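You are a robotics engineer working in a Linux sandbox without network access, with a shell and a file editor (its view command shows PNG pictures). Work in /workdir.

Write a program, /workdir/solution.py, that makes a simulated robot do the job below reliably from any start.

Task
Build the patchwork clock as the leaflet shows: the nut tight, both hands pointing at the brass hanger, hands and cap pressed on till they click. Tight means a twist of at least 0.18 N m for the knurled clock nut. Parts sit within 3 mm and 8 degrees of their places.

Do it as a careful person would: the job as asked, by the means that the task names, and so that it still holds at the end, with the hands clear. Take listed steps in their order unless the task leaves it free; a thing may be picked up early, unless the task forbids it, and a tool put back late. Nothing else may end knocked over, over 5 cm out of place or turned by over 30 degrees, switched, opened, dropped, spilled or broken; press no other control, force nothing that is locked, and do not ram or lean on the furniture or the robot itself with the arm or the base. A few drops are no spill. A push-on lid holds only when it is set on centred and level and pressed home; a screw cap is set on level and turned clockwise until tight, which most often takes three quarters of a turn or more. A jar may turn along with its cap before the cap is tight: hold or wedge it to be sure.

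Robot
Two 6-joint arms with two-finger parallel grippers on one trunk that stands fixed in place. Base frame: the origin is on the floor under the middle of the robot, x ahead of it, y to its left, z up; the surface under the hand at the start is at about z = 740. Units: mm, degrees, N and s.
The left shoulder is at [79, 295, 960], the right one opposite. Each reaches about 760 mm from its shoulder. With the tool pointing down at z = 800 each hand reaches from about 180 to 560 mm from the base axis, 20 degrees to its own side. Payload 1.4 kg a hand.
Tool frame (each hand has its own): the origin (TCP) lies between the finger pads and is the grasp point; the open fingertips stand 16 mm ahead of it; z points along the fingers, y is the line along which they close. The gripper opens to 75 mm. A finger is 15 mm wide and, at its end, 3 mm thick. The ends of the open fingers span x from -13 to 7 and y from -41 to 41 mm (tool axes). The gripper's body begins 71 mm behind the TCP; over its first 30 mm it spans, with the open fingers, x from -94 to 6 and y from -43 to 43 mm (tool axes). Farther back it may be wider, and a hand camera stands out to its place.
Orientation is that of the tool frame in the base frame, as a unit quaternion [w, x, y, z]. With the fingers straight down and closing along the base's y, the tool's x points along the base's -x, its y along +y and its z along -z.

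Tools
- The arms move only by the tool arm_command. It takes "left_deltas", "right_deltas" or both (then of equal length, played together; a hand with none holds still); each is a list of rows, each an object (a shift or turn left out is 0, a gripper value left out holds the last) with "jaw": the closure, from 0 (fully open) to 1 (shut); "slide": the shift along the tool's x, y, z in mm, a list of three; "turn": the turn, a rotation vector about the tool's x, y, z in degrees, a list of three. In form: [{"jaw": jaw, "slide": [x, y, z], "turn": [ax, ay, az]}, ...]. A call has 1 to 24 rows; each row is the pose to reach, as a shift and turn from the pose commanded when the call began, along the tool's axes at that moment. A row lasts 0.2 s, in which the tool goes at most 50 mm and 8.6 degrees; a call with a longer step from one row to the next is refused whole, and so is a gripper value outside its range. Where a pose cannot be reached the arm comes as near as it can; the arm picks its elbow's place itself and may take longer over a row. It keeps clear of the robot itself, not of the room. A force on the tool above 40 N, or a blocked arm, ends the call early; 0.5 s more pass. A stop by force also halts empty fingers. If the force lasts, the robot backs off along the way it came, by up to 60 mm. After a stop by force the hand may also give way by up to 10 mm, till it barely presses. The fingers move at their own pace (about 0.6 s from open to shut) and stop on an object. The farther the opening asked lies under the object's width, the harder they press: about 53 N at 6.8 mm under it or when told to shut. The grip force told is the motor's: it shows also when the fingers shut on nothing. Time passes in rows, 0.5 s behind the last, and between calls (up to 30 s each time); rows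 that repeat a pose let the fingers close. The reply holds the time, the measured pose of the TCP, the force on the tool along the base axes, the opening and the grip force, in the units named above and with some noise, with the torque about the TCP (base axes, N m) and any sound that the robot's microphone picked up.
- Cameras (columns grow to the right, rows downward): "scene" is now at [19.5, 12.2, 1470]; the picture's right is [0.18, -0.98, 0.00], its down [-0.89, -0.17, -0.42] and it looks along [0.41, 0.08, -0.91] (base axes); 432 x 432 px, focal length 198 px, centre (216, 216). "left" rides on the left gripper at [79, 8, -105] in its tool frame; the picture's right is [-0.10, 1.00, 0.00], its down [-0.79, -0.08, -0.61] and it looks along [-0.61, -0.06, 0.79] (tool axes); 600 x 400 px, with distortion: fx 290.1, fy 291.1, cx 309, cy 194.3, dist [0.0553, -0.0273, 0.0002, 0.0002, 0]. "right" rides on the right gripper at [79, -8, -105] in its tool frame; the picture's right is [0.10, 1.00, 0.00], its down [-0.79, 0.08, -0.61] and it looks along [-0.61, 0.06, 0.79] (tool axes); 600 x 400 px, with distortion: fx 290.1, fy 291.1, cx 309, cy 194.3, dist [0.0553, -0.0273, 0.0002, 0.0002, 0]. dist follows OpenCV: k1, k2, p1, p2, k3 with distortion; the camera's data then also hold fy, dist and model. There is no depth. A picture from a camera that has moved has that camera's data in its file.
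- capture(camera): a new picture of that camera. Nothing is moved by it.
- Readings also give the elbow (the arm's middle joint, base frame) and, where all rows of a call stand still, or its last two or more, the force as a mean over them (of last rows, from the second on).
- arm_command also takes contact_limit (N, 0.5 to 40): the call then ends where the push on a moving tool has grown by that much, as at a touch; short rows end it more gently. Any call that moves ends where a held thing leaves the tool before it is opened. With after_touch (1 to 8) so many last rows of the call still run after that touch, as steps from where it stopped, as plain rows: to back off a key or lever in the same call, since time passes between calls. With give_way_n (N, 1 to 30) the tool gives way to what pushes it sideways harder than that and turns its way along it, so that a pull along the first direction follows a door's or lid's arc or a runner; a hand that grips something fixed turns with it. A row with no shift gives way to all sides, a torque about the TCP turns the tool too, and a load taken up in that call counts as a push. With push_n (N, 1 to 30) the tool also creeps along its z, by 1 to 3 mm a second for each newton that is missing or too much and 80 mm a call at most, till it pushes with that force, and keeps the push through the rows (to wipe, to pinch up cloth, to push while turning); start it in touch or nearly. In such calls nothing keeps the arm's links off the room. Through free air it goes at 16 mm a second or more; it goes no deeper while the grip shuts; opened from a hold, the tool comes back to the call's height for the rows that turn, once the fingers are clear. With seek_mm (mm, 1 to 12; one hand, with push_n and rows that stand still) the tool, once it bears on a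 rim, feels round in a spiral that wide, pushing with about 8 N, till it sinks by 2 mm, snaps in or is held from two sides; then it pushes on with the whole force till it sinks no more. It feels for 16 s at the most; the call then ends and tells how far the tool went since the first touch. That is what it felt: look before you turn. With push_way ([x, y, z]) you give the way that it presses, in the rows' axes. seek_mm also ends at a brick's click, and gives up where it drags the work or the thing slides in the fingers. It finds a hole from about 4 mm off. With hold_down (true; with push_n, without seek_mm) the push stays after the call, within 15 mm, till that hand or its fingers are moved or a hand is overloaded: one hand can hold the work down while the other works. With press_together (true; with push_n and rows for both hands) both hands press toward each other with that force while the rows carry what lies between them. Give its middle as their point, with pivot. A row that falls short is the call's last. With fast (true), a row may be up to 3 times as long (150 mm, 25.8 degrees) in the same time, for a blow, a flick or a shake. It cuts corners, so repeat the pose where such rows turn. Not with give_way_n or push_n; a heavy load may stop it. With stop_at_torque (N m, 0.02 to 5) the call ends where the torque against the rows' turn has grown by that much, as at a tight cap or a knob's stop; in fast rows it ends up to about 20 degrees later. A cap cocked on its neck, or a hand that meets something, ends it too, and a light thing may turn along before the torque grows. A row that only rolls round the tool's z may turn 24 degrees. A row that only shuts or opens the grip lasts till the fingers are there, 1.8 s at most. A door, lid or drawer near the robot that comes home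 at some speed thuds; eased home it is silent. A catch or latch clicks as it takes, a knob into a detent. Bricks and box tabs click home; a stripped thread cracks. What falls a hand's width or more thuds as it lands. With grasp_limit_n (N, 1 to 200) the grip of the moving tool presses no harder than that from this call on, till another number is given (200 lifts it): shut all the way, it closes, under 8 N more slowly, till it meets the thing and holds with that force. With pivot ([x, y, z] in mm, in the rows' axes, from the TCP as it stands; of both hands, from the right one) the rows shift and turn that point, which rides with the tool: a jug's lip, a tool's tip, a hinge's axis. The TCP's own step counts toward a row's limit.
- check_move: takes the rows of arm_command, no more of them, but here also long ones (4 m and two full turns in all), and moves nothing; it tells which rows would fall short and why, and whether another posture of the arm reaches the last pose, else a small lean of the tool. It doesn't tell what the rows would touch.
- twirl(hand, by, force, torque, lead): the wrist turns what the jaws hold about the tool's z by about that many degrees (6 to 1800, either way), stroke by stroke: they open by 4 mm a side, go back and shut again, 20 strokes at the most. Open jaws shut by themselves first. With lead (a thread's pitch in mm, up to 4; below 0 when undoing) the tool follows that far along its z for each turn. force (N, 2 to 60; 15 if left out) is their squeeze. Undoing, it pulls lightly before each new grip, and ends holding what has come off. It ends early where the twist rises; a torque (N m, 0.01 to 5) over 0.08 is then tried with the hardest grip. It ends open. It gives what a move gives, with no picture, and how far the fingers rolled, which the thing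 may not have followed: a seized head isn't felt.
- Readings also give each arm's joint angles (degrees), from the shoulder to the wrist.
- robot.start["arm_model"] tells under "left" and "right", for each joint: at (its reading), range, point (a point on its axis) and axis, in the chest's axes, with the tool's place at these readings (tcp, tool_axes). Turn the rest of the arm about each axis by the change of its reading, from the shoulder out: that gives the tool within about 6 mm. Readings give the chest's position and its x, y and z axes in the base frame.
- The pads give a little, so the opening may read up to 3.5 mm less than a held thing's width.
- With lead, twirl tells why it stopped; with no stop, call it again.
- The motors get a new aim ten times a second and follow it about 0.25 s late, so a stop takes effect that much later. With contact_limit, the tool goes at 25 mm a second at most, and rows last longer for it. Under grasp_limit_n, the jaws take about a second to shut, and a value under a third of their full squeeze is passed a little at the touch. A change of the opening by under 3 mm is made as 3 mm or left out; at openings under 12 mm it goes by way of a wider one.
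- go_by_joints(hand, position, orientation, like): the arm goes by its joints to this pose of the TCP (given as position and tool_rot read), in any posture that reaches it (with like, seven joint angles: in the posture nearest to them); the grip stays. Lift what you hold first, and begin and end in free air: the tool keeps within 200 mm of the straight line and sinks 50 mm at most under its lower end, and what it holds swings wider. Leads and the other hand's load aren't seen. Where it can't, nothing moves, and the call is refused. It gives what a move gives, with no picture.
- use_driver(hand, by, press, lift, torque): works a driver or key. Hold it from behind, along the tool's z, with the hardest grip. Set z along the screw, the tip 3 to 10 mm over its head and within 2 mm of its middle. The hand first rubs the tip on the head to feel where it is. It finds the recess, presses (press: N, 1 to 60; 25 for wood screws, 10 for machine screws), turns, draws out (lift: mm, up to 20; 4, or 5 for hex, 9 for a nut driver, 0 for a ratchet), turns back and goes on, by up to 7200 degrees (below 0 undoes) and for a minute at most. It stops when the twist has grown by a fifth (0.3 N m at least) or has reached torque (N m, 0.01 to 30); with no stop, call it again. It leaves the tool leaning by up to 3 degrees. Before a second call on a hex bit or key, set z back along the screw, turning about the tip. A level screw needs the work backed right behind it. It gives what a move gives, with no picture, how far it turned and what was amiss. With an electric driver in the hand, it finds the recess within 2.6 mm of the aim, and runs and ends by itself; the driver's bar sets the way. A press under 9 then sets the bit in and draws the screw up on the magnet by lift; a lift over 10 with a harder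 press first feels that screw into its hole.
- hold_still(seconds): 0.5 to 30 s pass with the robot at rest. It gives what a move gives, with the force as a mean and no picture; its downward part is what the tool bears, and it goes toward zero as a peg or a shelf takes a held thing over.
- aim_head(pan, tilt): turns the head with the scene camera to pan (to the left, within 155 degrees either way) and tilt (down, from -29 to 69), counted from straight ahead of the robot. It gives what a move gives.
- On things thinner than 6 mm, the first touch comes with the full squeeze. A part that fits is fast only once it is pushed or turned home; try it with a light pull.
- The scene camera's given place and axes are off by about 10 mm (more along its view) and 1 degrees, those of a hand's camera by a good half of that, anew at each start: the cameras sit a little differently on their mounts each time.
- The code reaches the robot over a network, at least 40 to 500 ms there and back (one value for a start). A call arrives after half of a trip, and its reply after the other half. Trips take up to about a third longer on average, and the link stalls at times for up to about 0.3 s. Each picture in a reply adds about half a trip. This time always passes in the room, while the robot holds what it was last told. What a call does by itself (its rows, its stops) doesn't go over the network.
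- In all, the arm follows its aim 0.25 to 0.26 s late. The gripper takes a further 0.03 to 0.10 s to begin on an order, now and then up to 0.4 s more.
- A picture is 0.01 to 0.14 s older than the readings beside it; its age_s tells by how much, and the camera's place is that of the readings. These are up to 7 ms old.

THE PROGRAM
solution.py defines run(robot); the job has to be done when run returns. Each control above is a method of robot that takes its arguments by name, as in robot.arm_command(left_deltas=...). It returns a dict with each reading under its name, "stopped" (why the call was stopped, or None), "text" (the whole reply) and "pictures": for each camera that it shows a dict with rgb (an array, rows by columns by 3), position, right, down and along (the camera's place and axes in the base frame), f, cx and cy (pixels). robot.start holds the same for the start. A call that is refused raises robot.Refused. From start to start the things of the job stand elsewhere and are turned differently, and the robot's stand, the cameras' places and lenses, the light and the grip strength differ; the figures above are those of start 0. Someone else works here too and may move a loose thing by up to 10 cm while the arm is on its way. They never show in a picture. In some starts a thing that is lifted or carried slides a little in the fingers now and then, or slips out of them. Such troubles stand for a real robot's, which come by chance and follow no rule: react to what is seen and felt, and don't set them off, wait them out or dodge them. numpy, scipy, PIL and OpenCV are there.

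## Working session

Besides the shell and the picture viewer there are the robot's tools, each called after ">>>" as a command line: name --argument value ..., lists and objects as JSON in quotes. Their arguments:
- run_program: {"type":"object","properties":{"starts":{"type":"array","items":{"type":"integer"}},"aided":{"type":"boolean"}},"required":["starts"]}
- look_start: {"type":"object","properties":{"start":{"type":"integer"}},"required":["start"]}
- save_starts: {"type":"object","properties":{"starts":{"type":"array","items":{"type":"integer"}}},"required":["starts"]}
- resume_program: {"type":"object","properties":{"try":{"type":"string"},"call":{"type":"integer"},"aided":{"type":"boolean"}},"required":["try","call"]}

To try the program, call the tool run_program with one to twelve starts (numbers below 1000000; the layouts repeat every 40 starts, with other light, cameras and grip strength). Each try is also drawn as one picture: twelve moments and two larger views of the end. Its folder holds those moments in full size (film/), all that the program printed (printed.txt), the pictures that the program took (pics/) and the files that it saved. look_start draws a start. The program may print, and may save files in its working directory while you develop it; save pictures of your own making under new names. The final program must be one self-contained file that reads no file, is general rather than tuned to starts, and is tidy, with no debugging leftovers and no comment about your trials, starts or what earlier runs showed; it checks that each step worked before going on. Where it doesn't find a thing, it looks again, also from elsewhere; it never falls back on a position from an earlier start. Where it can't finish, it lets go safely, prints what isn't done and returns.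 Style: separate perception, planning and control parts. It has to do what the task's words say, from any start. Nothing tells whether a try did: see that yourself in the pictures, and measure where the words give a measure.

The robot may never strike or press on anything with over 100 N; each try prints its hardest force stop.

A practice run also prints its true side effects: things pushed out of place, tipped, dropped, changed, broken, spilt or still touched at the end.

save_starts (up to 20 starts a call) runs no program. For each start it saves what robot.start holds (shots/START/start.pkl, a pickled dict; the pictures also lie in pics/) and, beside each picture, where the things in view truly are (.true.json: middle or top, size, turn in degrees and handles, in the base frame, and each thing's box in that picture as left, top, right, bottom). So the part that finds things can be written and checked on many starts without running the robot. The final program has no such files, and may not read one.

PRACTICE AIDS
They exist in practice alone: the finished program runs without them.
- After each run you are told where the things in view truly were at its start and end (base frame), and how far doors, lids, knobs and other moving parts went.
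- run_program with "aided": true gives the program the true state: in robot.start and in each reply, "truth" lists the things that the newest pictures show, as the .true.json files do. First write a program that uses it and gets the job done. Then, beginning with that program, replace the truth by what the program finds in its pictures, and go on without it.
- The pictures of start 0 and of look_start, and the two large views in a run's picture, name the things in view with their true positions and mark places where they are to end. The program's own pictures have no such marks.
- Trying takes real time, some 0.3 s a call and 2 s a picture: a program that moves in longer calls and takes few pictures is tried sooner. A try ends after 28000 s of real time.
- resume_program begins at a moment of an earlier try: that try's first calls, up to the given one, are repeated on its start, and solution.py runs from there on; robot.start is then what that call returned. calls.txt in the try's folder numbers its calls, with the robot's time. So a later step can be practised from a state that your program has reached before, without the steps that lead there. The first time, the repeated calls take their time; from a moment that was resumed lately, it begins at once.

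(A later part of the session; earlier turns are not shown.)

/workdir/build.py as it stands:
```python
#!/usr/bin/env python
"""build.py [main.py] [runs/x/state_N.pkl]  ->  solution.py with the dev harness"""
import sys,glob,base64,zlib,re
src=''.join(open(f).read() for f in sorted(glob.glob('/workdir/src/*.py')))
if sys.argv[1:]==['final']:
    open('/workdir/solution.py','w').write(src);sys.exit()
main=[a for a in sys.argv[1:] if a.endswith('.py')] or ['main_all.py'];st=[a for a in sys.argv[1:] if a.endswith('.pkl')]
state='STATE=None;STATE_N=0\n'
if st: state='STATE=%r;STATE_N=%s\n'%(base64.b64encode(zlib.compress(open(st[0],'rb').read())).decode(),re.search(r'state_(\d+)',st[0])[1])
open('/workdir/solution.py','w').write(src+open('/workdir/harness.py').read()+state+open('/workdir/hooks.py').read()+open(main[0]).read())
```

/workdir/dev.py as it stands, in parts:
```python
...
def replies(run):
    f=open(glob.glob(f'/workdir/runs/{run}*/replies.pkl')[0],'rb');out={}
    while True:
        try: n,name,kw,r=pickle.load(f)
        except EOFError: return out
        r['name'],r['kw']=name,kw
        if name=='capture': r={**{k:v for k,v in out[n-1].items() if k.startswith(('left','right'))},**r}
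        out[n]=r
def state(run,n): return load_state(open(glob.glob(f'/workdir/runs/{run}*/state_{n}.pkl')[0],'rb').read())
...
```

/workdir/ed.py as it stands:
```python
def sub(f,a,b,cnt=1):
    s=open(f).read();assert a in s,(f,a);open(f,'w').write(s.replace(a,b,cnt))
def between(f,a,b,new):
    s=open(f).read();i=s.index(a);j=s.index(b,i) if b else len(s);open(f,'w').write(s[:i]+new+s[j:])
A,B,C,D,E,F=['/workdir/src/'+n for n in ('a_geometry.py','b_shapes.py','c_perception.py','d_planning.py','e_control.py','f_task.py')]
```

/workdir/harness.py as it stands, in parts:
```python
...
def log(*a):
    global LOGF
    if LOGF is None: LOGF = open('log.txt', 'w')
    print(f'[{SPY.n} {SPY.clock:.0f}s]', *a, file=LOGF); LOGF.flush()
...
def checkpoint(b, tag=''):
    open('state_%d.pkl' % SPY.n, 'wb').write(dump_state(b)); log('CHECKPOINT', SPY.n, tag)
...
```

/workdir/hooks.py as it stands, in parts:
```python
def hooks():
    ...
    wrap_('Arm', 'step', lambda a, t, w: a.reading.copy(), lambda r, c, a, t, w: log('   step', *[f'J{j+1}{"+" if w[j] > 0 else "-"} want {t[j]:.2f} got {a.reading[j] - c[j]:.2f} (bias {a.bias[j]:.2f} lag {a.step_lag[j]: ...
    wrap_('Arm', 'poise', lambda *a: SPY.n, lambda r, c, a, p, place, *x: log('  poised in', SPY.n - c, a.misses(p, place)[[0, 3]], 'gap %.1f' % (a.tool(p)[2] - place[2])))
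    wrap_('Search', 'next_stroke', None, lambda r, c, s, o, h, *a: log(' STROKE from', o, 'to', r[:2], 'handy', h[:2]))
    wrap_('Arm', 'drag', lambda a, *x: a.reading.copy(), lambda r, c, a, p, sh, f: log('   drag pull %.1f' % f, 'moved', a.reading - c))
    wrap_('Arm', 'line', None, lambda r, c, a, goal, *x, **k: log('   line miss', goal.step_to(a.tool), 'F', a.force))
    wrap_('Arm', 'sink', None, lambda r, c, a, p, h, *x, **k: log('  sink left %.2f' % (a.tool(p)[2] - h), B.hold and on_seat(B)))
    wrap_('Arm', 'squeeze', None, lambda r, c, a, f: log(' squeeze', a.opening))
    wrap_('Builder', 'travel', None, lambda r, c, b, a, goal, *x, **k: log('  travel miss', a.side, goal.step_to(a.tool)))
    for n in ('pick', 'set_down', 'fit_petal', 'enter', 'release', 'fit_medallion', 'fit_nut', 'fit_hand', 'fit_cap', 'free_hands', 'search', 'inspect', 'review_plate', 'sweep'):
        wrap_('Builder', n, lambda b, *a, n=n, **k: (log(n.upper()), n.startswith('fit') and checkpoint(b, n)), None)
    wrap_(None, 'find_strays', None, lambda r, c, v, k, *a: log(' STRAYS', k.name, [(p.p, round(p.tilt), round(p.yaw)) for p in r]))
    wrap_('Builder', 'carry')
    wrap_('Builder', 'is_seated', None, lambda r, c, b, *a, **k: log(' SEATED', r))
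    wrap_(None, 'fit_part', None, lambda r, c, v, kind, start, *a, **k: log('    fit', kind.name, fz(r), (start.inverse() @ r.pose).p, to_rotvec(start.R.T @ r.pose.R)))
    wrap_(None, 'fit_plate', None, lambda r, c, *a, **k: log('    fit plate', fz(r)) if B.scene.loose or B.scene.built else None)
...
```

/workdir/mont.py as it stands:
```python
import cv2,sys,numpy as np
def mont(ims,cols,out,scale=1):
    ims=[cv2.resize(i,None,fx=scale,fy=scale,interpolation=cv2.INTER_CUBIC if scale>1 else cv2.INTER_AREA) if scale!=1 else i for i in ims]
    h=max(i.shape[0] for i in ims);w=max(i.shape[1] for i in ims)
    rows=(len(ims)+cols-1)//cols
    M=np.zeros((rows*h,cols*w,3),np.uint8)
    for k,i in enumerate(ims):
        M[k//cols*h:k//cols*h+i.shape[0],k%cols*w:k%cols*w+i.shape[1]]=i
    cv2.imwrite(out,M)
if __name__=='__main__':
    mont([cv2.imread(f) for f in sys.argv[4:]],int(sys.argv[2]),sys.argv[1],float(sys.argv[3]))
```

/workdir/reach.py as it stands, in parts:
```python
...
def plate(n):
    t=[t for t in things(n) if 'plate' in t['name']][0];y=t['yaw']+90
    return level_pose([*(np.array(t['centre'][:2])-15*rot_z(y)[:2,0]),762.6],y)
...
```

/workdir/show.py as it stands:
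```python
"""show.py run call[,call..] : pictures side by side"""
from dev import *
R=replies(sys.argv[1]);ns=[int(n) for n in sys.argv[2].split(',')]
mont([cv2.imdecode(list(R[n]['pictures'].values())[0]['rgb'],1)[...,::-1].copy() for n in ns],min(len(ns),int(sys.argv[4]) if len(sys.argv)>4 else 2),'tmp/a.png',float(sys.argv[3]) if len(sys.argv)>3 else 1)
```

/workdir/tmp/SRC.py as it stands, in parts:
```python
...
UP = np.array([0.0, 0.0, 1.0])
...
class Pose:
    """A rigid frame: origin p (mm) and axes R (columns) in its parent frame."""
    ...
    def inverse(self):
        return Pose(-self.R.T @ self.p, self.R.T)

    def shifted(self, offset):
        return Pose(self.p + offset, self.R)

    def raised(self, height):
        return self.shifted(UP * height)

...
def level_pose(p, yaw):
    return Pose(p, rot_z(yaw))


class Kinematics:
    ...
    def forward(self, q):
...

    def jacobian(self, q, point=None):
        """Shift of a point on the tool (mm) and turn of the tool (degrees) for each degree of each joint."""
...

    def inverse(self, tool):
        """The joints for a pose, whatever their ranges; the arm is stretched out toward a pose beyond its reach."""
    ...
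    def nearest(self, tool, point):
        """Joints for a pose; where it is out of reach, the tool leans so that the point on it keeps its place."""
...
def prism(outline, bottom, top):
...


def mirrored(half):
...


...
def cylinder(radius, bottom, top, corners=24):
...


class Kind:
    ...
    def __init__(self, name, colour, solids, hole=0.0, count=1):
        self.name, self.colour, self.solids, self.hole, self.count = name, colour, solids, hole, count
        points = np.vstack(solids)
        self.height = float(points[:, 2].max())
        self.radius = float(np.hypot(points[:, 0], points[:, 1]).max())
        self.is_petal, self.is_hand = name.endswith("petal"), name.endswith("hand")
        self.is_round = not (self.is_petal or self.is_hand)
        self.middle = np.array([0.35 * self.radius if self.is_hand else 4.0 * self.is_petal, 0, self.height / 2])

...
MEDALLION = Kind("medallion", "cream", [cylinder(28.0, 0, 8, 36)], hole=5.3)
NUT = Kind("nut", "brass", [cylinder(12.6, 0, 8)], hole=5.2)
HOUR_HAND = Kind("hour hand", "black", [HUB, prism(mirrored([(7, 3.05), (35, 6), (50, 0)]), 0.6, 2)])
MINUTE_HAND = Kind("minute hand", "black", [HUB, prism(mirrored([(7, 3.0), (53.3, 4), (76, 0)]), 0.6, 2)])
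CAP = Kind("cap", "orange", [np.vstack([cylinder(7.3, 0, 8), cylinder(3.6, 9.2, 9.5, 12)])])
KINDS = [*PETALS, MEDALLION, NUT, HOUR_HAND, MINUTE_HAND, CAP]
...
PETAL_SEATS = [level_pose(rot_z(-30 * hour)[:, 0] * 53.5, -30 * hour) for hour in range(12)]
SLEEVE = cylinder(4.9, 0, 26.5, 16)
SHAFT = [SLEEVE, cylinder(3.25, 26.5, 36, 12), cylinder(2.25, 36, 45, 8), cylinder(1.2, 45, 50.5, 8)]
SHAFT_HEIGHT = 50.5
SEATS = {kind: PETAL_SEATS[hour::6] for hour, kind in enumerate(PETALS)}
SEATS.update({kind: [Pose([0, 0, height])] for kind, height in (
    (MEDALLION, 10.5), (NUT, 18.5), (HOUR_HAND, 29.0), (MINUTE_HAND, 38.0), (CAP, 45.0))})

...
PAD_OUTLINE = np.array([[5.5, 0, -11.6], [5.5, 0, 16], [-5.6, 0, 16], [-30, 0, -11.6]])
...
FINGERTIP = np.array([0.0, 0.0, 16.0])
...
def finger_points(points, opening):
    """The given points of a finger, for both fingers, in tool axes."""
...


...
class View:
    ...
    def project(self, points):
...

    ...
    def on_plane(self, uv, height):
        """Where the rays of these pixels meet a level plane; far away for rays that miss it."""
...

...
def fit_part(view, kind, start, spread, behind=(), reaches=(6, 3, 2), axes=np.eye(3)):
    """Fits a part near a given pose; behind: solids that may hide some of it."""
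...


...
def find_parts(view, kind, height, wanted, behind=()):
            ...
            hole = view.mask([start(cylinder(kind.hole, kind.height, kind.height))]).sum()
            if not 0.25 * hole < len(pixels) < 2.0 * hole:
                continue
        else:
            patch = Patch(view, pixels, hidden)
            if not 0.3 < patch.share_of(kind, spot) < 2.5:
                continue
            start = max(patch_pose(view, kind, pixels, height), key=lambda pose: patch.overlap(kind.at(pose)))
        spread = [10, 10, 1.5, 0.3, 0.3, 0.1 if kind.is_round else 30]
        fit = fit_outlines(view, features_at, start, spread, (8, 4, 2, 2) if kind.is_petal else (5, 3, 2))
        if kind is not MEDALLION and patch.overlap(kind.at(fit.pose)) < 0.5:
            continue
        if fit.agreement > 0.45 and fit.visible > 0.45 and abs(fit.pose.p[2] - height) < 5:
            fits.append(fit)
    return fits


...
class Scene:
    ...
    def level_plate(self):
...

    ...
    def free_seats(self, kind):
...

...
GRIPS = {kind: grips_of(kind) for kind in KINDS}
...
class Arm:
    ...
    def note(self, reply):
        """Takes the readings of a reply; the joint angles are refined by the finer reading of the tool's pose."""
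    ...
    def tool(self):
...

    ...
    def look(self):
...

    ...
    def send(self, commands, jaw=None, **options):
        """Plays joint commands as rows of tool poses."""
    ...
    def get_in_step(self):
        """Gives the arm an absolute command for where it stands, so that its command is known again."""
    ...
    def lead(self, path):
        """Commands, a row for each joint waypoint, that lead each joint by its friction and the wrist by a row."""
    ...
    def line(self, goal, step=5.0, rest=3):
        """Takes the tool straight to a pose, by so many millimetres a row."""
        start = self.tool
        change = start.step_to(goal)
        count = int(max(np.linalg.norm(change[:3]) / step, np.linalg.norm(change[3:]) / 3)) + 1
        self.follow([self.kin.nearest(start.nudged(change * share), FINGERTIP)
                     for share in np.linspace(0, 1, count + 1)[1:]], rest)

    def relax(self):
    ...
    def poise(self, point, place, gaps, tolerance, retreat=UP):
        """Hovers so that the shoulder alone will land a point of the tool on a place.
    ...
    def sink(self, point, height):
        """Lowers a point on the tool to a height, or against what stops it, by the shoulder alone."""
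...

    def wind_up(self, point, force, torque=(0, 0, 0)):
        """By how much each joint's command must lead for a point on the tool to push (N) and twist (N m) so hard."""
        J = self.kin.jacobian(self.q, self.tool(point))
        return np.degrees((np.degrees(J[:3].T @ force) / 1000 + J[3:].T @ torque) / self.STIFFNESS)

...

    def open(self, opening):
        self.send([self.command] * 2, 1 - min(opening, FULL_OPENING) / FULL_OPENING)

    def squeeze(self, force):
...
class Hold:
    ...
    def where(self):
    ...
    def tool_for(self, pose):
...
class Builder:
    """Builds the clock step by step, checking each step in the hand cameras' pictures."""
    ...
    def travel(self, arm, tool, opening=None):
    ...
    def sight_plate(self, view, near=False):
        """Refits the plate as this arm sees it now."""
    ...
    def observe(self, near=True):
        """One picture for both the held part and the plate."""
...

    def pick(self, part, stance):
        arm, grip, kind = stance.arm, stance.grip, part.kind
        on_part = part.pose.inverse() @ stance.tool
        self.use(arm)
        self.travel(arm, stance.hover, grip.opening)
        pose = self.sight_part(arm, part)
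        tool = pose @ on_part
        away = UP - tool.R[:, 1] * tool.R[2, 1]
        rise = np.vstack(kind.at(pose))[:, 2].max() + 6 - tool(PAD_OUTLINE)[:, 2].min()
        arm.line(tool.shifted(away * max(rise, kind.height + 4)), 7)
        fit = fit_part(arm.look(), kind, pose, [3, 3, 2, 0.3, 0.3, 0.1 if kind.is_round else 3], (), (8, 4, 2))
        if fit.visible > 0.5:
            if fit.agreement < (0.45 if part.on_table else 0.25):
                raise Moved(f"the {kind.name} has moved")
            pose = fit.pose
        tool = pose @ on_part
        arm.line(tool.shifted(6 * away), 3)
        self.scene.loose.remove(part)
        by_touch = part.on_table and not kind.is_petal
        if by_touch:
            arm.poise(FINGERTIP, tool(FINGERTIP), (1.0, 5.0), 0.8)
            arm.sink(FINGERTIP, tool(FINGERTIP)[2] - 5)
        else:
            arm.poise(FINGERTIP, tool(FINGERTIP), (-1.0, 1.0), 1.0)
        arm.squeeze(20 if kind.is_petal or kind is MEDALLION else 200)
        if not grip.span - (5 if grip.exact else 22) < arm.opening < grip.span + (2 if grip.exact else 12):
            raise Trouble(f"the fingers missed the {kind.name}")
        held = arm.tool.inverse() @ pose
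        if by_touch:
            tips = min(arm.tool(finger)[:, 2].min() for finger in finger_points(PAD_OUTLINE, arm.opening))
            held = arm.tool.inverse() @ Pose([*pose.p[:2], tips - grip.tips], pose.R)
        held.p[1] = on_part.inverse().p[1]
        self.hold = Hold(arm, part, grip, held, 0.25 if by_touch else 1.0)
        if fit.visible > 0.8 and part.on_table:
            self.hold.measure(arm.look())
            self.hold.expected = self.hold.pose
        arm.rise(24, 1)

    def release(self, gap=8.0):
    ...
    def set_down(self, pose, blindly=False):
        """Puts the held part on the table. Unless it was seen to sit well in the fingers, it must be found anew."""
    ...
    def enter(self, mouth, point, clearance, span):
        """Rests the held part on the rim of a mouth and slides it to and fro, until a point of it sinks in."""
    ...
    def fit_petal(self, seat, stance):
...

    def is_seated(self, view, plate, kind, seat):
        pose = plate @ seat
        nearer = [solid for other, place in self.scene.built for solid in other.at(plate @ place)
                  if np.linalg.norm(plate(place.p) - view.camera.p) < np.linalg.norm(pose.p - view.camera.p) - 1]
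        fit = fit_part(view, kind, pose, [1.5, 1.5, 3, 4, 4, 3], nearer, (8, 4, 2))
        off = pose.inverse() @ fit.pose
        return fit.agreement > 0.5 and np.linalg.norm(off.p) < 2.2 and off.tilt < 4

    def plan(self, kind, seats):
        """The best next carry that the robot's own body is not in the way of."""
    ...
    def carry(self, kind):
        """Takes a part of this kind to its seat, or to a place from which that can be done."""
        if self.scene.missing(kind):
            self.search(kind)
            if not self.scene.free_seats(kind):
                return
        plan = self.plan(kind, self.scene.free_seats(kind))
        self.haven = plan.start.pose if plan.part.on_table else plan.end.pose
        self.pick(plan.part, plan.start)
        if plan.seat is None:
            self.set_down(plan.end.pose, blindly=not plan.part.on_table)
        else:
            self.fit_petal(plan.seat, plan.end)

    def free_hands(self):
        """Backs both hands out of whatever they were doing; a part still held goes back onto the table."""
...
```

View /workdir/tmp/a.png

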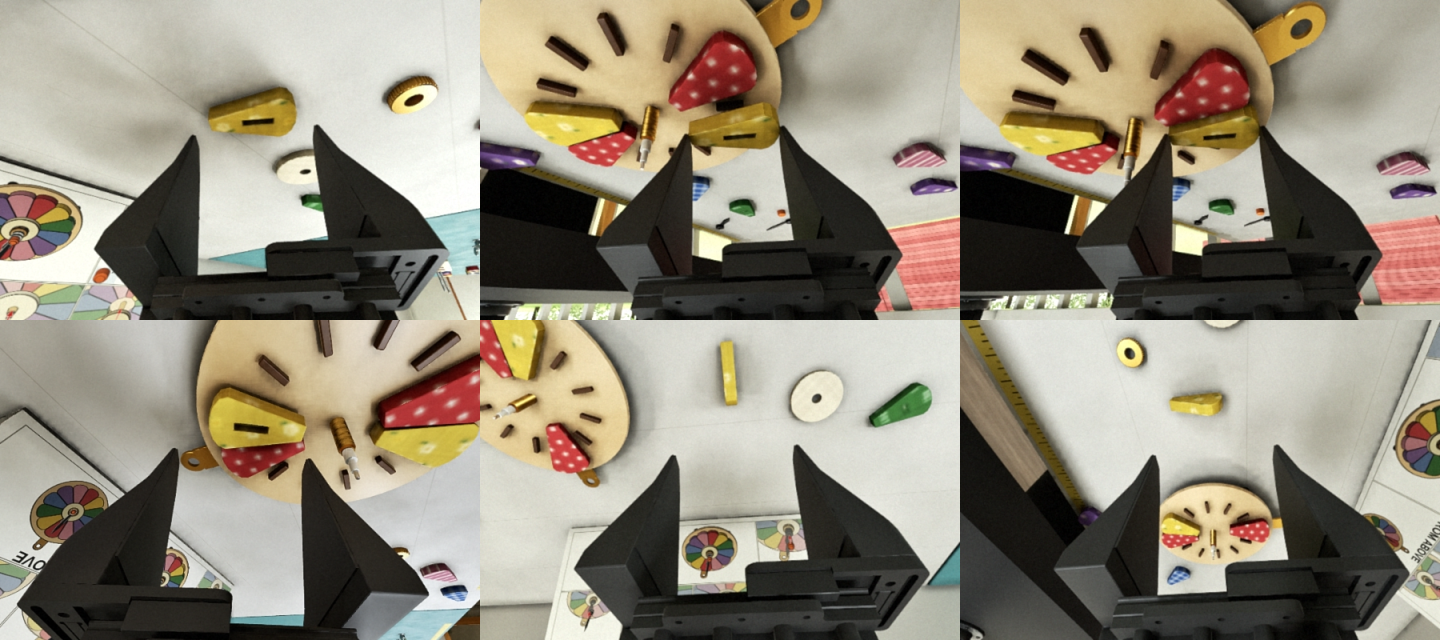

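```bash
cd /workdir && cat > tmp/e4.py <<'E'
import sys; sys.path.insert(0,'/workdir')
from ed import *
sub(B,'''prism(mirrored([(7, 3.05), (35, 6), (50, 0)]), 0.6, 2)])''','''prism(mirrored([(7, 3.05), (35, 6), (50, 0)]), 0.6, 2)], hole=3.55)''')
sub(B,'''prism(mirrored([(7, 3.0), (53.3, 4), (76, 0)]), 0.6, 2)])''','''prism(mirrored([(7, 3.0), (53.3, 4), (76, 0)]), 0.6, 2)], hole=2.55)''')
sub(B,'''cylinder(3.6, 9.2, 9.5, 12)])])''','''cylinder(3.6, 9.2, 9.5, 12)])], hole=1.5)''')
between(B,'SLEEVE = ','SEATS = {kind: PETAL','''SHAFT_STEPS = [(1.2, 50.5), (2.25, 45.0), (3.25, 36.0), (4.9, 26.5)]        # the radius and the top of each
SHAFT = [cylinder(radius, 0, top, 12) for radius, top in SHAFT_STEPS]
SHAFT_HEIGHT = SHAFT_STEPS[0][1]
''')
sub(F,'''    def is_seated(''','''    def thread_on(self, stance):
        """Brings the held part over the shaft and down over each of the steps that its hole fits."""
        hold, arm, scene = self.hold, self.hold.arm, self.scene
        turn, middle = scene.level_plate.R.T @ stance.pose.R, np.zeros(3)
        self.travel(arm, hold.tool_for(scene.plate @ Pose(UP * (SHAFT_HEIGHT + 14), turn)))
        self.observe(near=False)
        arm.line(hold.tool_for(scene.plate @ Pose(UP * (SHAFT_HEIGHT + 4), turn)), 4)
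        self.observe()
        for radius, top in SHAFT_STEPS:
            clearance = hold.kind.hole - radius
            mouth = Pose(UP * top, turn)
            if clearance < 0:
                return
            if clearance > 2:
                arm.line(hold.tool_for(scene.plate @ mouth.raised(-3)), 3)
            elif self.height_held() > top + 4:
                arm.line(hold.tool_for(scene.plate @ mouth.raised(2)), 3)
            if self.height_held() > top - 1:
                self.enter(mouth, middle, max(clearance, 0.35), 2.0 if hold.kind is CAP else min(clearance + 1.2, 1.8))

    def height_held(self):
        return (self.scene.plate.inverse() @ self.hold.where).p[2]

    def is_seated(''')
sub(F,'''        else:
            self.fit_petal(plan.seat, plan.end)
''','''        elif kind.is_petal:
            self.fit_petal(plan.seat, plan.end)
        else:
            self.fit_on_shaft(plan.seat, plan.end)
''')
sub(F,'''    def height_held(''','''    def fit_on_shaft(self, seat, stance):
        hold, arm, scene = self.hold, self.hold.arm, self.scene
        self.thread_on(stance)
        self.experiment(seat, stance)

    def height_held(''')
sub(E,'''    def open(''','''    def twist(self, point, angle, push, **options):
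        """Turns the tool about the upright through a point on it, while that point pushes down."""
        start, commands = self.tool, []
        axis = Pose(start(point))
        tools = [axis @ level_pose([0, 0, 0], angle * share) @ axis.inverse() @ start
                 for share in np.linspace(0, 1, int(abs(angle) / 5) + 2)[1:]]
        path = [self.kin.nearest(tool, point) for tool in tools]
        for command, q in zip(self.lead(path), [self.q] + path):
            commands.append(command + self.wind_up(point, -push * UP, q=q))
        self.send(commands + commands[-1:] * 2, **options)

    def open(''')
sub(E,'''torque=(0, 0, 0)):
        """By how much each joint's command must lead for a point on the tool to push (N) and twist (N m) so hard."""
        J = self.kin.jacobian(self.q, self.tool(point))
''','''torque=(0, 0, 0), q=None):
        """By how much each joint's command must lead for a point on the tool to push (N) and twist (N m) so hard."""
        q = self.q if q is None else q
        J = self.kin.jacobian(q, self.kin.forward(q)(point))
''')
E
python tmp/e4.py && sed -i "s/'fit_medallion', 'fit_nut', 'fit_hand', 'fit_cap'/'fit_on_shaft'/" hooks.py && cat > main2.py <<'E'
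def experiment(b, seat, stance):
    hold, arm, scene = b.hold, b.hold.arm, b.scene
    turn = scene.level_plate.R.T @ stance.pose.R
    if hold.kind is MEDALLION:
        arm.line(hold.tool_for(scene.plate @ Pose(UP*8, turn)), 3)
        b.observe()
        b.release(8); scene.built.append((MEDALLION, seat))
        b.sight_plate(arm.look(), near=True)
        log('TRUTH', [t for t in SPY.truth if 'medal' in t['name']])
    else:
        checkpoint(b,'nut on')
        arm.sink(hold.pose.p, hold.where.p[2]-6); b.observe()
        raise Exception('stop')
Builder.experiment = experiment
def main(b):
    b.last_seen=None; b.scene.blocked=[]
    a=b.hold.arm; a.get_in_step()
    b.haven=b.hold.part.pose; b.set_down(b.haven)
    b.carry(MEDALLION)
    while b.scene.free_seats(MEDALLION): b.carry(MEDALLION)
    while 1: b.carry(NUT)
E
./build.py main2.py runs/024_start7/state_200.pkl
```

```text
(no output)
```

>>> resume_program --try "024_start7" --call 200 --aided true

```text
start 7: the program ran to its end; ended at 548 s after 67 calls; force stops 0; side effects: dp nut is still touched; picture: runs/029_start7/film.png
truly, at the start (base frame, mm): clock back plate middle [395.0, 75.0, 777.0], turned -90.0 degrees; red fabric petal middle [364.0, 242.0, 746.0], turned 121.0 degrees; yellow fabric petal middle [265.0, 241.0, 746.0], turned 11.0 degrees; green fabric petal middle [308.0, -185.0, 746.0], turned -2.0 degrees; blue fabric petal middle [214.0, 539.0, 746.0], turned -158.0 degrees; purple fabric petal middle [196.0, 109.0, 746.0], turned 51.0 degrees; pink fabric petal middle [557.0, -175.0, 746.0], turned 39.0 degrees; red fabric petal middle [211.0, 321.0, 746.0], turned -95.0 degrees; yellow fabric petal middle [456.0, -434.0, 746.0], turned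 -57.0 degrees; green fabric petal middle [435.0, 480.0, 746.0], turned 29.0 degrees; blue fabric petal middle [291.0, -73.0, 746.0], turned -45.0 degrees; purple fabric petal middle [575.0, -289.0, 746.0], turned 53.0 degrees; pink fabric petal middle [255.0, 430.0, 746.0], turned -141.0 degrees; centre medallion middle [413.0, 385.0, 744.0], turned -135.0 degrees; knurled clock nut middle [319.0, 345.0, 744.0], turned -4.0 degrees; short hour hand middle [230.0, -236.0, 743.0], turned -57.0 degrees
truly, at the end (base frame, mm): clock back plate middle [394.0, 79.0, 777.0], turned -88.0 degrees; red fabric petal middle [325.0, 78.0, 770.0], turned 91.0 degrees; yellow fabric petal middle [261.0, 241.0, 746.0], turned 10.0 degrees; green fabric petal middle [308.0, -185.0, 746.0], turned -2.0 degrees; blue fabric petal middle [214.0, 539.0, 746.0], turned -158.0 degrees; purple fabric petal middle [196.0, 109.0, 746.0], turned 51.0 degrees; pink fabric petal middle [557.0, -175.0, 746.0], turned 39.0 degrees; red fabric petal middle [432.0, 80.0, 770.0], turned -88.0 degrees; yellow fabric petal middle [332.0, 104.0, 770.0], turned 61.0 degrees; blue fabric petal middle [291.0, -73.0, 746.0], turned -45.0 degrees; purple fabric petal middle [575.0, -289.0, 746.0], turned 53.0 degrees; centre medallion middle [379.0, 79.0, 780.0], turned -164.0 degrees; knurled clock nut middle [379.0, 79.0, 793.0], turned -35.0 degrees; short hour hand middle [230.0, -236.0, 743.0], turned -57.0 degrees; long minute hand middle [311.0, -327.0, 743.0], turned 115.0 degrees; clock shaft cap middle [348.0, -253.0, 745.0], turned 38.0 degrees
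Traceback (most recent call last):
  File "solution.py", line 2082, in run
    main(B)
    ~~~~^^^
  File "solution.py", line 2108, in main
    while 1: b.carry(NUT)
             ~~~~~~~^^^^^
  File "solution.py", line 2017, in w
    try: r = f(*a, **k)
             ~^^^^^^^^^
  File "solution.py", line 1912, in carry
    self.fit_on_shaft(plan.seat, plan.end)
    ~~~~~~~~~~~~~~~~~^^^^^^^^^^^^^^^^^^^^^
  File "solution.py", line 2017, in w
    try: r = f(*a, **k)
             ~^^^^^^^^^
  File "solution.py", line 1871, in fit_on_shaft
    self.experiment(seat, stance)
    ~~~~~~~~~~~~~~~^^^^^^^^^^^^^^
  File "solution.py", line 2100, in experiment
    raise Exception('stop')
Exception: stop

calls 267 clock 547.6 cpu 3
```

```bash
cd /workdir; W=150 ./lg 029 "PLAN|TROUBLE|on seat|STROKE|sink|hold |squeeze|TRUTH|TEXT|ENTER|CHECK|Trace|Error|poised" | head -90
```

```text
[204 432s] hold [-10.84 9.91 4.08] rv[ 7.72 13.92 -23.84] ag 0.98 w 43.5
[206 436s] sink left 4.27 [146.75 14.67 -30.18] rv[ 0.71 -0.04 -20.79]
[210 444s] CHECKPOINT 210 plan medallion
[210 444s] PLAN (medallion, left, lean, 5, exact, True, cramp 0, from, [418.42, 392.62, 740. ], to, [384.71, 85.93, 774. ], seat, q, [15., 41., 11., 3
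[218 461s] poised in 3 [0.62 0.66] gap 3.5
[219 463s] sink left 5.30 None
[220 465s] squeeze 55.1
[221 465s] hold [-0.75 -0.15 -0.06] rv[-0.06 1.69 14.91] ag 0.72 w 55.1
[223 469s] CHECKPOINT 223 fit_on_shaft
[225 475s] hold [-0.69 -0.23 -0.1 ] rv[-0.61 1.12 14.9 ] ag 0.64 w 55.1
[225 475s] on seat [ 0.9 1.88 68.6 ] rv[ 1.07 0.8 -29.84] TRUE [ 1. 1.2 68. ] -74 tilt 2
[227 478s] hold [-0.5 -0.24 -0.08] rv[-0.74 -0.08 14.9 ] ag 0.61 w 55.1
[227 478s] on seat [-0.17 -0.4 53.38] rv[ 0.31 1.2 -29.82] TRUE [-0. -0.7 53. ] -74 tilt 1
[228 480s] ENTER
[229 482s] sink left 3.95 [ 4.42 -2.47 50.45] rv[ -0.27 -0.93 -30.01]
[230 482s] hold [-0.72 -0.27 -0.06] rv[-0.44 1.04 14.9 ] ag 0.63 w 55.1
[230 482s] on seat [ 4.24 -3.19 50.42] rv[ -0.84 -1.99 -30.14] TRUE [ 4.9 -3.8 50. ] -75 tilt 1
[230 482s] STROKE from [ 4.24 -3.19 -0.08] to [1.38 1.16] handy [0.58 0.81]
[234 490s] ENTER
[235 492s] sink left 0.25 [-0.8 1.13 22.75] rv[ -0.06 0.61 -29.9 ]
[237 495s] hold [-0.38 -0.19 -0.03] rv[-0.3 1.12 14.91] ag 0.65 w 55.1
[237 495s] on seat [ 0.11 0.16 11.73] rv[ -0.26 0.05 -29.8 ] TRUE [ 1. 0.2 12. ] -74 tilt 0
[242 502s] TRUTH [{name: centre medallion, centre: [380.0, 78.0, 780.0], size: [56.0, 56.0, 8.0], yaw: -163.0, tilt: 0, foot_top_z: [776.0, 784.0]}]
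[242 502s] CHECKPOINT 242 plan nut
[242 502s] PLAN (nut, left, lean, 5, exact, True, cramp 0, from, [323.72, 351.63, 740. ], to, [385.68, 82.08, 782. ], seat, q, [11., 26., 40., 19., 0.
[249 518s] poised in 2 [0.14 0.58] gap 2.6
[250 519s] sink left 6.72 None
[251 521s] squeeze 22.4
[252 521s] hold [3.31 1.02 0.34] rv[ 0.54 -2.48 15.21] ag 1.00 w 22.4
[254 525s] CHECKPOINT 254 fit_on_shaft
[256 530s] hold [3.5 1.05 0.44] rv[ 0.66 -3.32 15.21] ag 0.92 w 22.4
[256 530s] on seat [-1.26 2.72 63.56] rv[ 0.01 1.31 -29.8 ] TRUE [-1. 2.3 64. ] 54 tilt 2
[258 533s] hold [3.47 1.06 0.48] rv[ 0.78 -3.63 15.21] ag 0.98 w 22.4
[258 533s] on seat [ 1.22 0.98 55.19] rv[ -0.11 0.58 -29.82] TRUE [ 1. 1.2 55. ] 54 tilt 3
[261 540s] ENTER
[262 541s] sink left 0.87 [-1.17 2.32 32.88] rv[ 0.28 0.62 -29.78]
[263 543s] ENTER
[264 545s] sink left 1.68 [-0.59 1.47 24.19] rv[ 0.08 0.53 -29.74]
[265 545s] hold [3.45 1.03 0.64] rv[ 0.95 -5.43 15.2 ] ag 0.90 w 22.4
[265 545s] on seat [-0.14 -0.21 24.24] rv[ 0.42 2.11 -29.82] TRUE [ 0. 0.5 25. ] 53 tilt 0
[265 545s] CHECKPOINT 265 nut on
[266 548s] sink left 5.75 [-0.22 -0.3 24. ] rv[ 0.42 2.14 -29.83]
[267 548s] hold [3.46 1. 0.65] rv[ 1.01 -5.6 15.2 ] ag 0.90 w 22.4
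[267 548s] on seat [-0.14 -0.2 24.23] rv[ 0.41 2.27 -29.81] TRUE [ 0. 0.5 25. ] 53 tilt 0
[267 548s] Traceback (most recent call last:
[267 548s] CHECKPOINT 267 end
```

```bash
cd /workdir && W=150 ./lg 029 "line miss|travel miss|plate \[|sight|step|drag" 210 267; python show.py 029 221,227,242,252,258,267 0.8 3
```

```text
[211 449s] travel miss left [-0.01 0.41 1.19 -0.17 -0.3 0.05]
[212 449s] sight [-0.24 1.4 -1.09 0. 0. 0. ]
[213 452s] line miss [ 2.25 0.4 1.78 0.05 -0.22 -0.15] F [ 0.78 -0.14 2.78]
[215 455s] line miss [ 0.12 -0.14 0.41 0.04 -0.01 -0.03] F [ 0.14 -0.13 2.51]
[216 457s] step J2+ want 0.51 got 0.44 (bias 0.11 lag 1.07 others 0.14
[217 459s] step J4- want -0.86 got -0.70 (bias -0.00 lag 0.60 others 0.07
[218 461s] step J1+ want 0.17 got 0.09 (bias -0.02 lag 0.37 others 0.08
[224 475s] travel miss left [ 0.34 -1.85 1.54 -0.18 -0.51 -0.15]
[225 475s] plate [ 0.42 -4.49 -2.51 -0.68 -0.7 -0.3 ]
[226 478s] line miss [ 0.19 -0.37 -1.04 -0.24 0.14 0.13] F [ 1.14 -0.95 2.19]
[227 478s] plate [ 0.01 -0.18 0.04 -0.27 0.14 -0.05]
[228 480s] line miss [ 3.9 -3. 3.43 -0.59 -0.87 -0.18] F [ 6.56 -4.13 1.91]
[230 482s] plate [ 0.41 0.74 0.03 0.12 -0.05 0.14]
[231 484s] drag pull 1.2 moved [0.38 0.6 0. 2.03 0.12 0.08]
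[232 486s] line miss [-0.16 0.56 0.72 0.17 0.16 -0.02] F [-6.15 4.72 0.4 ]
[233 488s] line miss [ 0.04 0.48 -0.22 0.05 -0. -0.02] F [0.86 0.2 2.69]
[234 490s] line miss [ 0.57 -0.01 0.77 -0.08 -0.2 -0.03] F [0.78 0.32 2.62]
[236 495s] line miss [ 0.04 -0.01 3.46 -0.01 0.08 -0.14] F [ 3.59 -1.93 6.08]
[237 495s] plate [-0.42 -0.09 -0.3 0.06 -0.06 -0.12]
[242 502s] plate [ 0.56 0.15 1.25 -0.19 0.02 0.15]
[243 508s] travel miss left [-2.06 -0.26 -1.54 0.03 0.1 0.16]
[244 508s] sight [ 0.61 0.33 -1.36 0. 0. 0. ]
[245 511s] line miss [-1.72 -0.42 -1.22 0.05 0.21 -0.08] F [ 0.41 -0.15 2.61]
[247 514s] line miss [-1.17 -0.38 -0.84 -0.06 0.24 0.29] F [-0.04 0.24 2.68]
[248 515s] step J4- want -1.19 got -1.30 (bias 0.08 lag 0.57 others 0.10
[249 518s] step J2+ want 0.49 got 0.58 (bias 0.04 lag 1.05 others 0.02
[255 530s] travel miss left [-1.63 1.73 -1.87 0.31 0.39 0.08]
[256 530s] plate [-0.55 -0.58 -0.97 0.18 -0.04 -0.11]
[257 533s] line miss [1.62 0.98 0.79 0.02 0.18 0.16] F [0.91 0.26 2.59]
[258 533s] plate [ 0.46 -0.06 0.08 -0. -0.07 -0.02]
[259 536s] line miss [ 0.91 0.91 0.48 -0.08 0.04 0.06] F [0.66 0.46 2.41]
[260 538s] line miss [ 0.47 0.88 -0.64 0.17 -0.05 0.18] F [0.69 0.61 2.29]
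[261 540s] line miss [ 0.33 0.53 0.28 -0.17 -0.07 0.13] F [0.06 0.26 2.38]
[263 543s] line miss [ 0.59 0.51 0.85 -0. -0.16 0.06] F [0.49 0.42 2.33]
[265 545s] plate [-0.61 1.6 -0.1 -0.21 0.29 0.09]
[267 548s] plate [-0.09 -0.09 -0.24 -0.02 0.04 -0.02]
```

View /workdir/tmp/a.png

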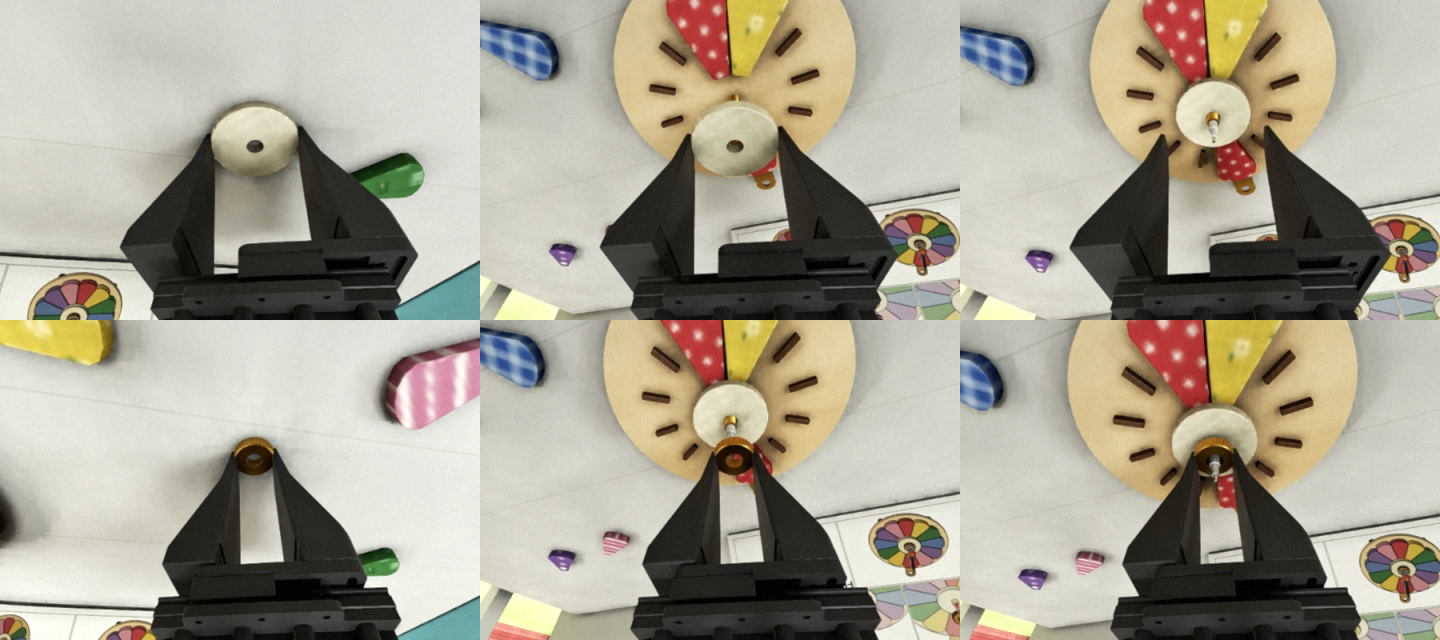

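```bash
cd /workdir && cat > tmp/t.py <<'E'
import sys; sys.path.insert(0,'/workdir')
from dev import *
R=replies('029'); b=state('029',223); a=b.arms[0]
for n in (224,226,228,229,231,232,233,245,247,248,249,250,251):
    a.note(R[n]); print(n,a.reading, a.tool(FINGERTIP), R[n]['left_mean force'] if 'left_mean force' in R[n] else '', len(R[n]['kw']['left_deltas']))
for r in R[228]['kw']['left_deltas']: print(np.round(r['slide'],2),np.round(r['turn'],2))
print([t for t in R[246]['truth'] if 'nut' in t['name']],[t for t in R[252]['truth'] if 'nut' in t['name']])
E
python tmp/t.py;  W=150 ./lg 029 "fit nut" 242 253
```

```text
224 [-32.07  36.85  -4.42  55.81  -0.61 -22.09] [383.87  83.8  832.86] [0.63, 0.1, 2.68] 24
226 [-31.94  37.1   -1.24  51.29  -1.64 -22.  ] [383.2   81.46 817.69] [1.14, -0.95, 2.19] 8
228 [-31.99  36.19   0.7   47.98  -1.61 -21.71] [387.49  78.68 815.23] [6.56, -4.13, 1.91] 6
229 [-31.9   36.28   0.69  48.    -1.52 -21.78] [387.83  79.52 814.69] [-2.26, 1.41, 3.25] 5
231 [-31.52  36.87   0.69  50.03  -1.4  -21.69] [380.41  87.7  811.55] [-1.1, -0.42, 1.85] 5
232 [-31.89  38.02  -0.18  49.48  -1.3  -21.87] [383.3   83.15 807.05] [-6.15, 4.72, 0.4] 7
233 [-31.89  38.82   0.91  47.4   -1.31 -21.87] [383.55  83.   797.12] [0.86, 0.2, 2.69] 8
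245 [11.69 23.15 40.26 22.79 -1.8  -6.53] [321.74 351.34 751.89] [0.41, -0.15, 2.61] 8
247 [11.68 25.06 40.27 20.98 -1.8  -6.91] [322.81 351.22 742.92] [-0.04, 0.24, 2.68] 7
248 [11.61 24.97 40.26 19.68 -1.7  -6.9 ] [329.01 352.44 742.88]  6
249 [11.6  25.55 40.24 19.7  -1.69 -6.9 ] [326.89 352.03 740.39]  7
250 [11.59 26.   39.87 20.18 -1.62 -6.9 ] [325.98 352.02 739.49] [-3.64, -0.86, 9.05] 6
251 [11.61 26.07 39.77 20.3  -1.61 -6.89] [325.86 352.1  739.42] [-2.54, -0.63, 9.45] 4
[-6.31 -2.39  1.06] [ 0.59 -1.5   0.13]
[-9.86 -4.04 -7.1 ] [ 1.45 -3.69  0.3 ]
[-3.67 -1.51 -4.85] [ 1.12 -2.85  0.27]
[-3.67 -1.51 -4.85] [ 1.12 -2.85  0.27]
[-3.67 -1.51 -4.85] [ 1.12 -2.85  0.27]
[-3.67 -1.51 -4.85] [ 1.12 -2.85  0.27]
[{'name': 'knurled clock nut', 'centre': [319.0, 345.0, 744.0], 'size': [25.0, 25.0, 8.0], 'yaw': -4.0, 'tilt': 0, 'foot_top_z': [740.0, 748.0]}, {'name': 'long minute hand', 'centre': [311.0, -327.0, 743.0], 'size': [18.0, 85.0, 7.0], 'yaw': 115.0, 'tilt': 0, 'foot_top_z': [740.0, 747.0]}] [{'name': 'knurled clock nut', 'centre': [319.0, 344.0, 744.0], 'size': [25.0, 25.0, 8.0], 'yaw': -6.0, 'tilt': 0, 'foot_top_z': [740.0, 748.0]}, {'name': 'long minute hand', 'centre': [311.0, -327.0, 743.0], 'size': [18.0, 85.0, 7.0], 'yaw': 115.0, 'tilt': 0, 'foot_top_z': [740.0, 747.0]}]
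[246 511s] fit nut ag 0.89 n 86 vis 1.00 [ 0.53 -0.13 -1.35] [ 0.06 0.07 -0. ]
[252 521s] fit nut ag 1.00 n 64 vis 0.61 [-1.51 -0.53 -0.14] [-0.7 2.49 0. ]
```

```bash
cd /workdir && cat > tmp/e5.py <<'E'
import sys; sys.path.insert(0,'/workdir')
from ed import *
sub(E,'''        count = int(max(np.linalg.norm(change[:3]) / step, np.linalg.norm(change[3:]) / 3)) + 1
''','''        turns = self.kin.nearest(goal, FINGERTIP) - self.q
        count = int(max(np.linalg.norm(change[:3]), 4 * abs(turns[:5]).max(), abs(turns[5])) / step) + 1
''')
sub(C,"spread = [10, 10, 1.5, 0.3, 0.3, 0.1 if kind.is_round else 30]","spread = [10, 10, kind.depth_spread, 0.3, 0.3, 0.1 if kind.is_round else 30]")
sub(B,'''        self.middle =''','''        self.depth_spread = 1.5 if self.is_petal else 0.1       # only a large outline tells how far away it is
        self.middle =''')
sub(F,"[3, 3, 2, 0.3, 0.3, 0.1 if kind.is_round else 3], (), (8, 4, 2))","[3, 3, kind.depth_spread, 0.3, 0.3, 0.1 if kind.is_round else 3], (), (8, 4, 2))")
between(F,"        by_touch = part.on_table","        arm.squeeze(",'''        by_touch = part.on_table and not kind.is_petal
        if by_touch:
            pose = self.straddle(arm, kind, pose, on_part, grip.tips)
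        else:
            arm.poise(FINGERTIP, tool(FINGERTIP), (-1.0, 1.0), 1.0)
''')
between(F,"        if by_touch:\n            tips =","        held.p[1] =","")
sub(F,'''    def pick(self''','''    def straddle(self, arm, kind, pose, on_part, tips):
        """Lands the open fingertips on the table, centred on a small part, and gives that part's pose."""
        for _ in range(3):
            goal = (pose @ on_part).raised(-tips)(FINGERTIP)
            arm.poise(FINGERTIP, goal, (1.0, 5.0), 0.7)
            arm.sink(FINGERTIP, goal[2] - 4)
            view = arm.look()
            table = arm.tool(np.vstack(finger_points(PAD_OUTLINE, arm.opening)))[:, 2].min()
            start = Pose(view.on_plane(view.project(pose.p), table)[0], pose.R)
            fit = fit_part(view, kind, start, [2, 2, 0.1, 0.3, 0.3, 0.1 if kind.is_round else 2], (), (5, 3, 2))
            pose = fit.pose if fit.agreement > 0.45 else start
            miss = arm.tool.inverse()((pose @ on_part).raised(-tips)(FINGERTIP))
            if abs(miss[0]) < 1.2:
                break
        return pose

    def pick(self''')
between(F,"        arm.line(hold.tool_for(scene.plate @ Pose(UP * (SHAFT_HEIGHT + 4)","    def fit_on_shaft(",'''        arm.line(hold.tool_for(scene.plate @ Pose(UP * (SHAFT_HEIGHT + 3), turn)), 3)
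        self.observe()
        steps = [(hold.kind.hole - radius, top) for radius, top in SHAFT_STEPS if radius < hold.kind.hole]
        self.lower_to(next(top for clearance, top in steps if clearance < 1.8) + 1.5)
        for clearance, top in steps:
            if self.height_held() > top + 4:
                self.lower_to(top + 1.5)
            if self.height_held() > top - 1:
                self.enter(Pose(UP * top, turn), middle, max(clearance, 0.35), 1.8)

    def lower_to(self, height):
        """Takes the held part slowly down along the shaft."""
        hold = self.hold
        hold.arm.line(hold.arm.tool.shifted(self.scene.plate(UP * height) - hold.where.p), 1.6)

''')
sub(B,"(MEDALLION, 10.5), (NUT, 18.5), (HOUR_HAND, 29.0)","(MEDALLION, 12.0), (NUT, 20.0), (HOUR_HAND, 29.0)")
E
python tmp/e5.py && cat > main2.py <<'E'
def tr(*names): return [(t['centre'],t['yaw'],t['tilt']) for n in names for t in SPY.truth if n in t['name']]
def experiment(b, seat, stance):
    hold, arm, scene = b.hold, b.hold.arm, b.scene
    if hold.kind is MEDALLION:
        b.lower_to(9)
        b.release(8); scene.built.append((MEDALLION, seat))
        b.sight_plate(arm.look(), near=True)
        log('TRUTH', tr('medal'))
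    else:
        checkpoint(b,'nut on')
        grip=[g for g in GRIPS[NUT] if g.lean==0][0]
        yaw0=(scene.level_plate.inverse()@stance.pose).yaw
        for k in range(12):
            for j in range(3):
                arm.twist(hold.pose.p,-30,8)
                log('TWIST',k,'J6 defl %.2f'%(arm.command-arm.slack)[5],'T',arm.torque,'F',arm.force,'w',arm.opening,'z %.1f'%b.height_held())
            view=arm.look(); b.sight_plate(view,True)
            log('TRUTH',tr('plate','nut'),'plate yaw %.1f'%scene.plate.yaw,'nut',(scene.plate.inverse()@hold.where).p)
            if abs(arm.command-arm.slack)[5]>1.6 or abs(scene.plate.yaw)>15: break
            h=b.height_held()
            arm.relax(); arm.open(34)
            arm.twist(hold.pose.p,90,0)
            goal=scene.plate@level_pose(UP*(h+1.5),yaw0)@grip.tool
            arm.line(goal,2)
            b.sight_plate(arm.look(),True)
            arm.squeeze(200)
            hold.pose=arm.tool.inverse()@scene.plate@level_pose(UP*h,0); log('REGRIP',hold.pose.p)
        raise Exception('stop')
Builder.experiment = experiment
def main(b):
    b.last_seen=None; b.scene.blocked=[]
    a=b.hold.arm; a.get_in_step()
    b.haven=b.hold.part.pose; b.set_down(b.haven)
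    while b.scene.free_seats(MEDALLION): b.carry(MEDALLION)
    while 1: b.carry(NUT)
E
./build.py main2.py runs/024_start7/state_200.pkl
```

```text
(no output)
```

>>> resume_program --try "024_start7" --call 200 --aided true

```text
start 7: the program ran to its end; ended at 802 s after 191 calls; force stops 0; side effects: dp centre is still touched; dp nut is still touched; picture: runs/030_start7/film.png
truly, at the start (base frame, mm): clock back plate middle [395.0, 75.0, 777.0], turned -90.0 degrees; red fabric petal middle [364.0, 242.0, 746.0], turned 121.0 degrees; yellow fabric petal middle [265.0, 241.0, 746.0], turned 11.0 degrees; green fabric petal middle [308.0, -185.0, 746.0], turned -2.0 degrees; blue fabric petal middle [214.0, 539.0, 746.0], turned -158.0 degrees; purple fabric petal middle [196.0, 109.0, 746.0], turned 51.0 degrees; pink fabric petal middle [557.0, -175.0, 746.0], turned 39.0 degrees; red fabric petal middle [211.0, 321.0, 746.0], turned -95.0 degrees; yellow fabric petal middle [456.0, -434.0, 746.0], turned -57.0 degrees; green fabric petal middle [435.0, 480.0, 746.0], turned 29.0 degrees; blue fabric petal middle [291.0, -73.0, 746.0], turned -45.0 degrees; purple fabric petal middle [575.0, -289.0, 746.0], turned 53.0 degrees; pink fabric petal middle [255.0, 430.0, 746.0], turned -141.0 degrees; centre medallion middle [413.0, 385.0, 744.0], turned -135.0 degrees; knurled clock nut middle [319.0, 345.0, 744.0], turned -4.0 degrees; short hour hand middle [230.0, -236.0, 743.0], turned -57.0 degrees
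truly, at the end (base frame, mm): clock back plate middle [387.0, 61.0, 777.0], turned -87.0 degrees; red fabric petal middle [319.0, 57.0, 770.0], turned 93.0 degrees; yellow fabric petal middle [260.0, 241.0, 746.0], turned 10.0 degrees; green fabric petal middle [308.0, -185.0, 746.0], turned -2.0 degrees; blue fabric petal middle [214.0, 539.0, 746.0], turned -158.0 degrees; purple fabric petal middle [196.0, 109.0, 746.0], turned 51.0 degrees; pink fabric petal middle [557.0, -175.0, 746.0], turned 39.0 degrees; red fabric petal middle [425.0, 64.0, 770.0], turned -86.0 degrees; yellow fabric petal middle [324.0, 84.0, 770.0], turned 62.0 degrees; blue fabric petal middle [291.0, -73.0, 746.0], turned -45.0 degrees; purple fabric petal middle [575.0, -289.0, 746.0], turned 53.0 degrees; centre medallion middle [372.0, 60.0, 780.0], turned -154.0 degrees; knurled clock nut middle [372.0, 60.0, 790.0], turned -25.0 degrees; short hour hand middle [230.0, -236.0, 743.0], turned -57.0 degrees; long minute hand middle [311.0, -327.0, 743.0], turned 115.0 degrees; clock shaft cap middle [348.0, -253.0, 745.0], turned 38.0 degrees
Traceback (most recent call last):
  File "solution.py", line 2097, in run
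    main(B)
    ~~~~^^^
  File "solution.py", line 2137, in main
    while 1: b.carry(NUT)
             ~~~~~~~^^^^^
  File "solution.py", line 2032, in w
    try: r = f(*a, **k)
             ~^^^^^^^^^
  File "solution.py", line 1927, in carry
    self.fit_on_shaft(plan.seat, plan.end)
    ~~~~~~~~~~~~~~~~~^^^^^^^^^^^^^^^^^^^^^
  File "solution.py", line 2032, in w
    try: r = f(*a, **k)
             ~^^^^^^^^^
  File "solution.py", line 1886, in fit_on_shaft
    self.experiment(seat, stance)
    ~~~~~~~~~~~~~~~^^^^^^^^^^^^^^
  File "solution.py", line 2130, in experiment
    raise Exception('stop')
Exception: stop

calls 391 clock 802.3 cpu 9
```

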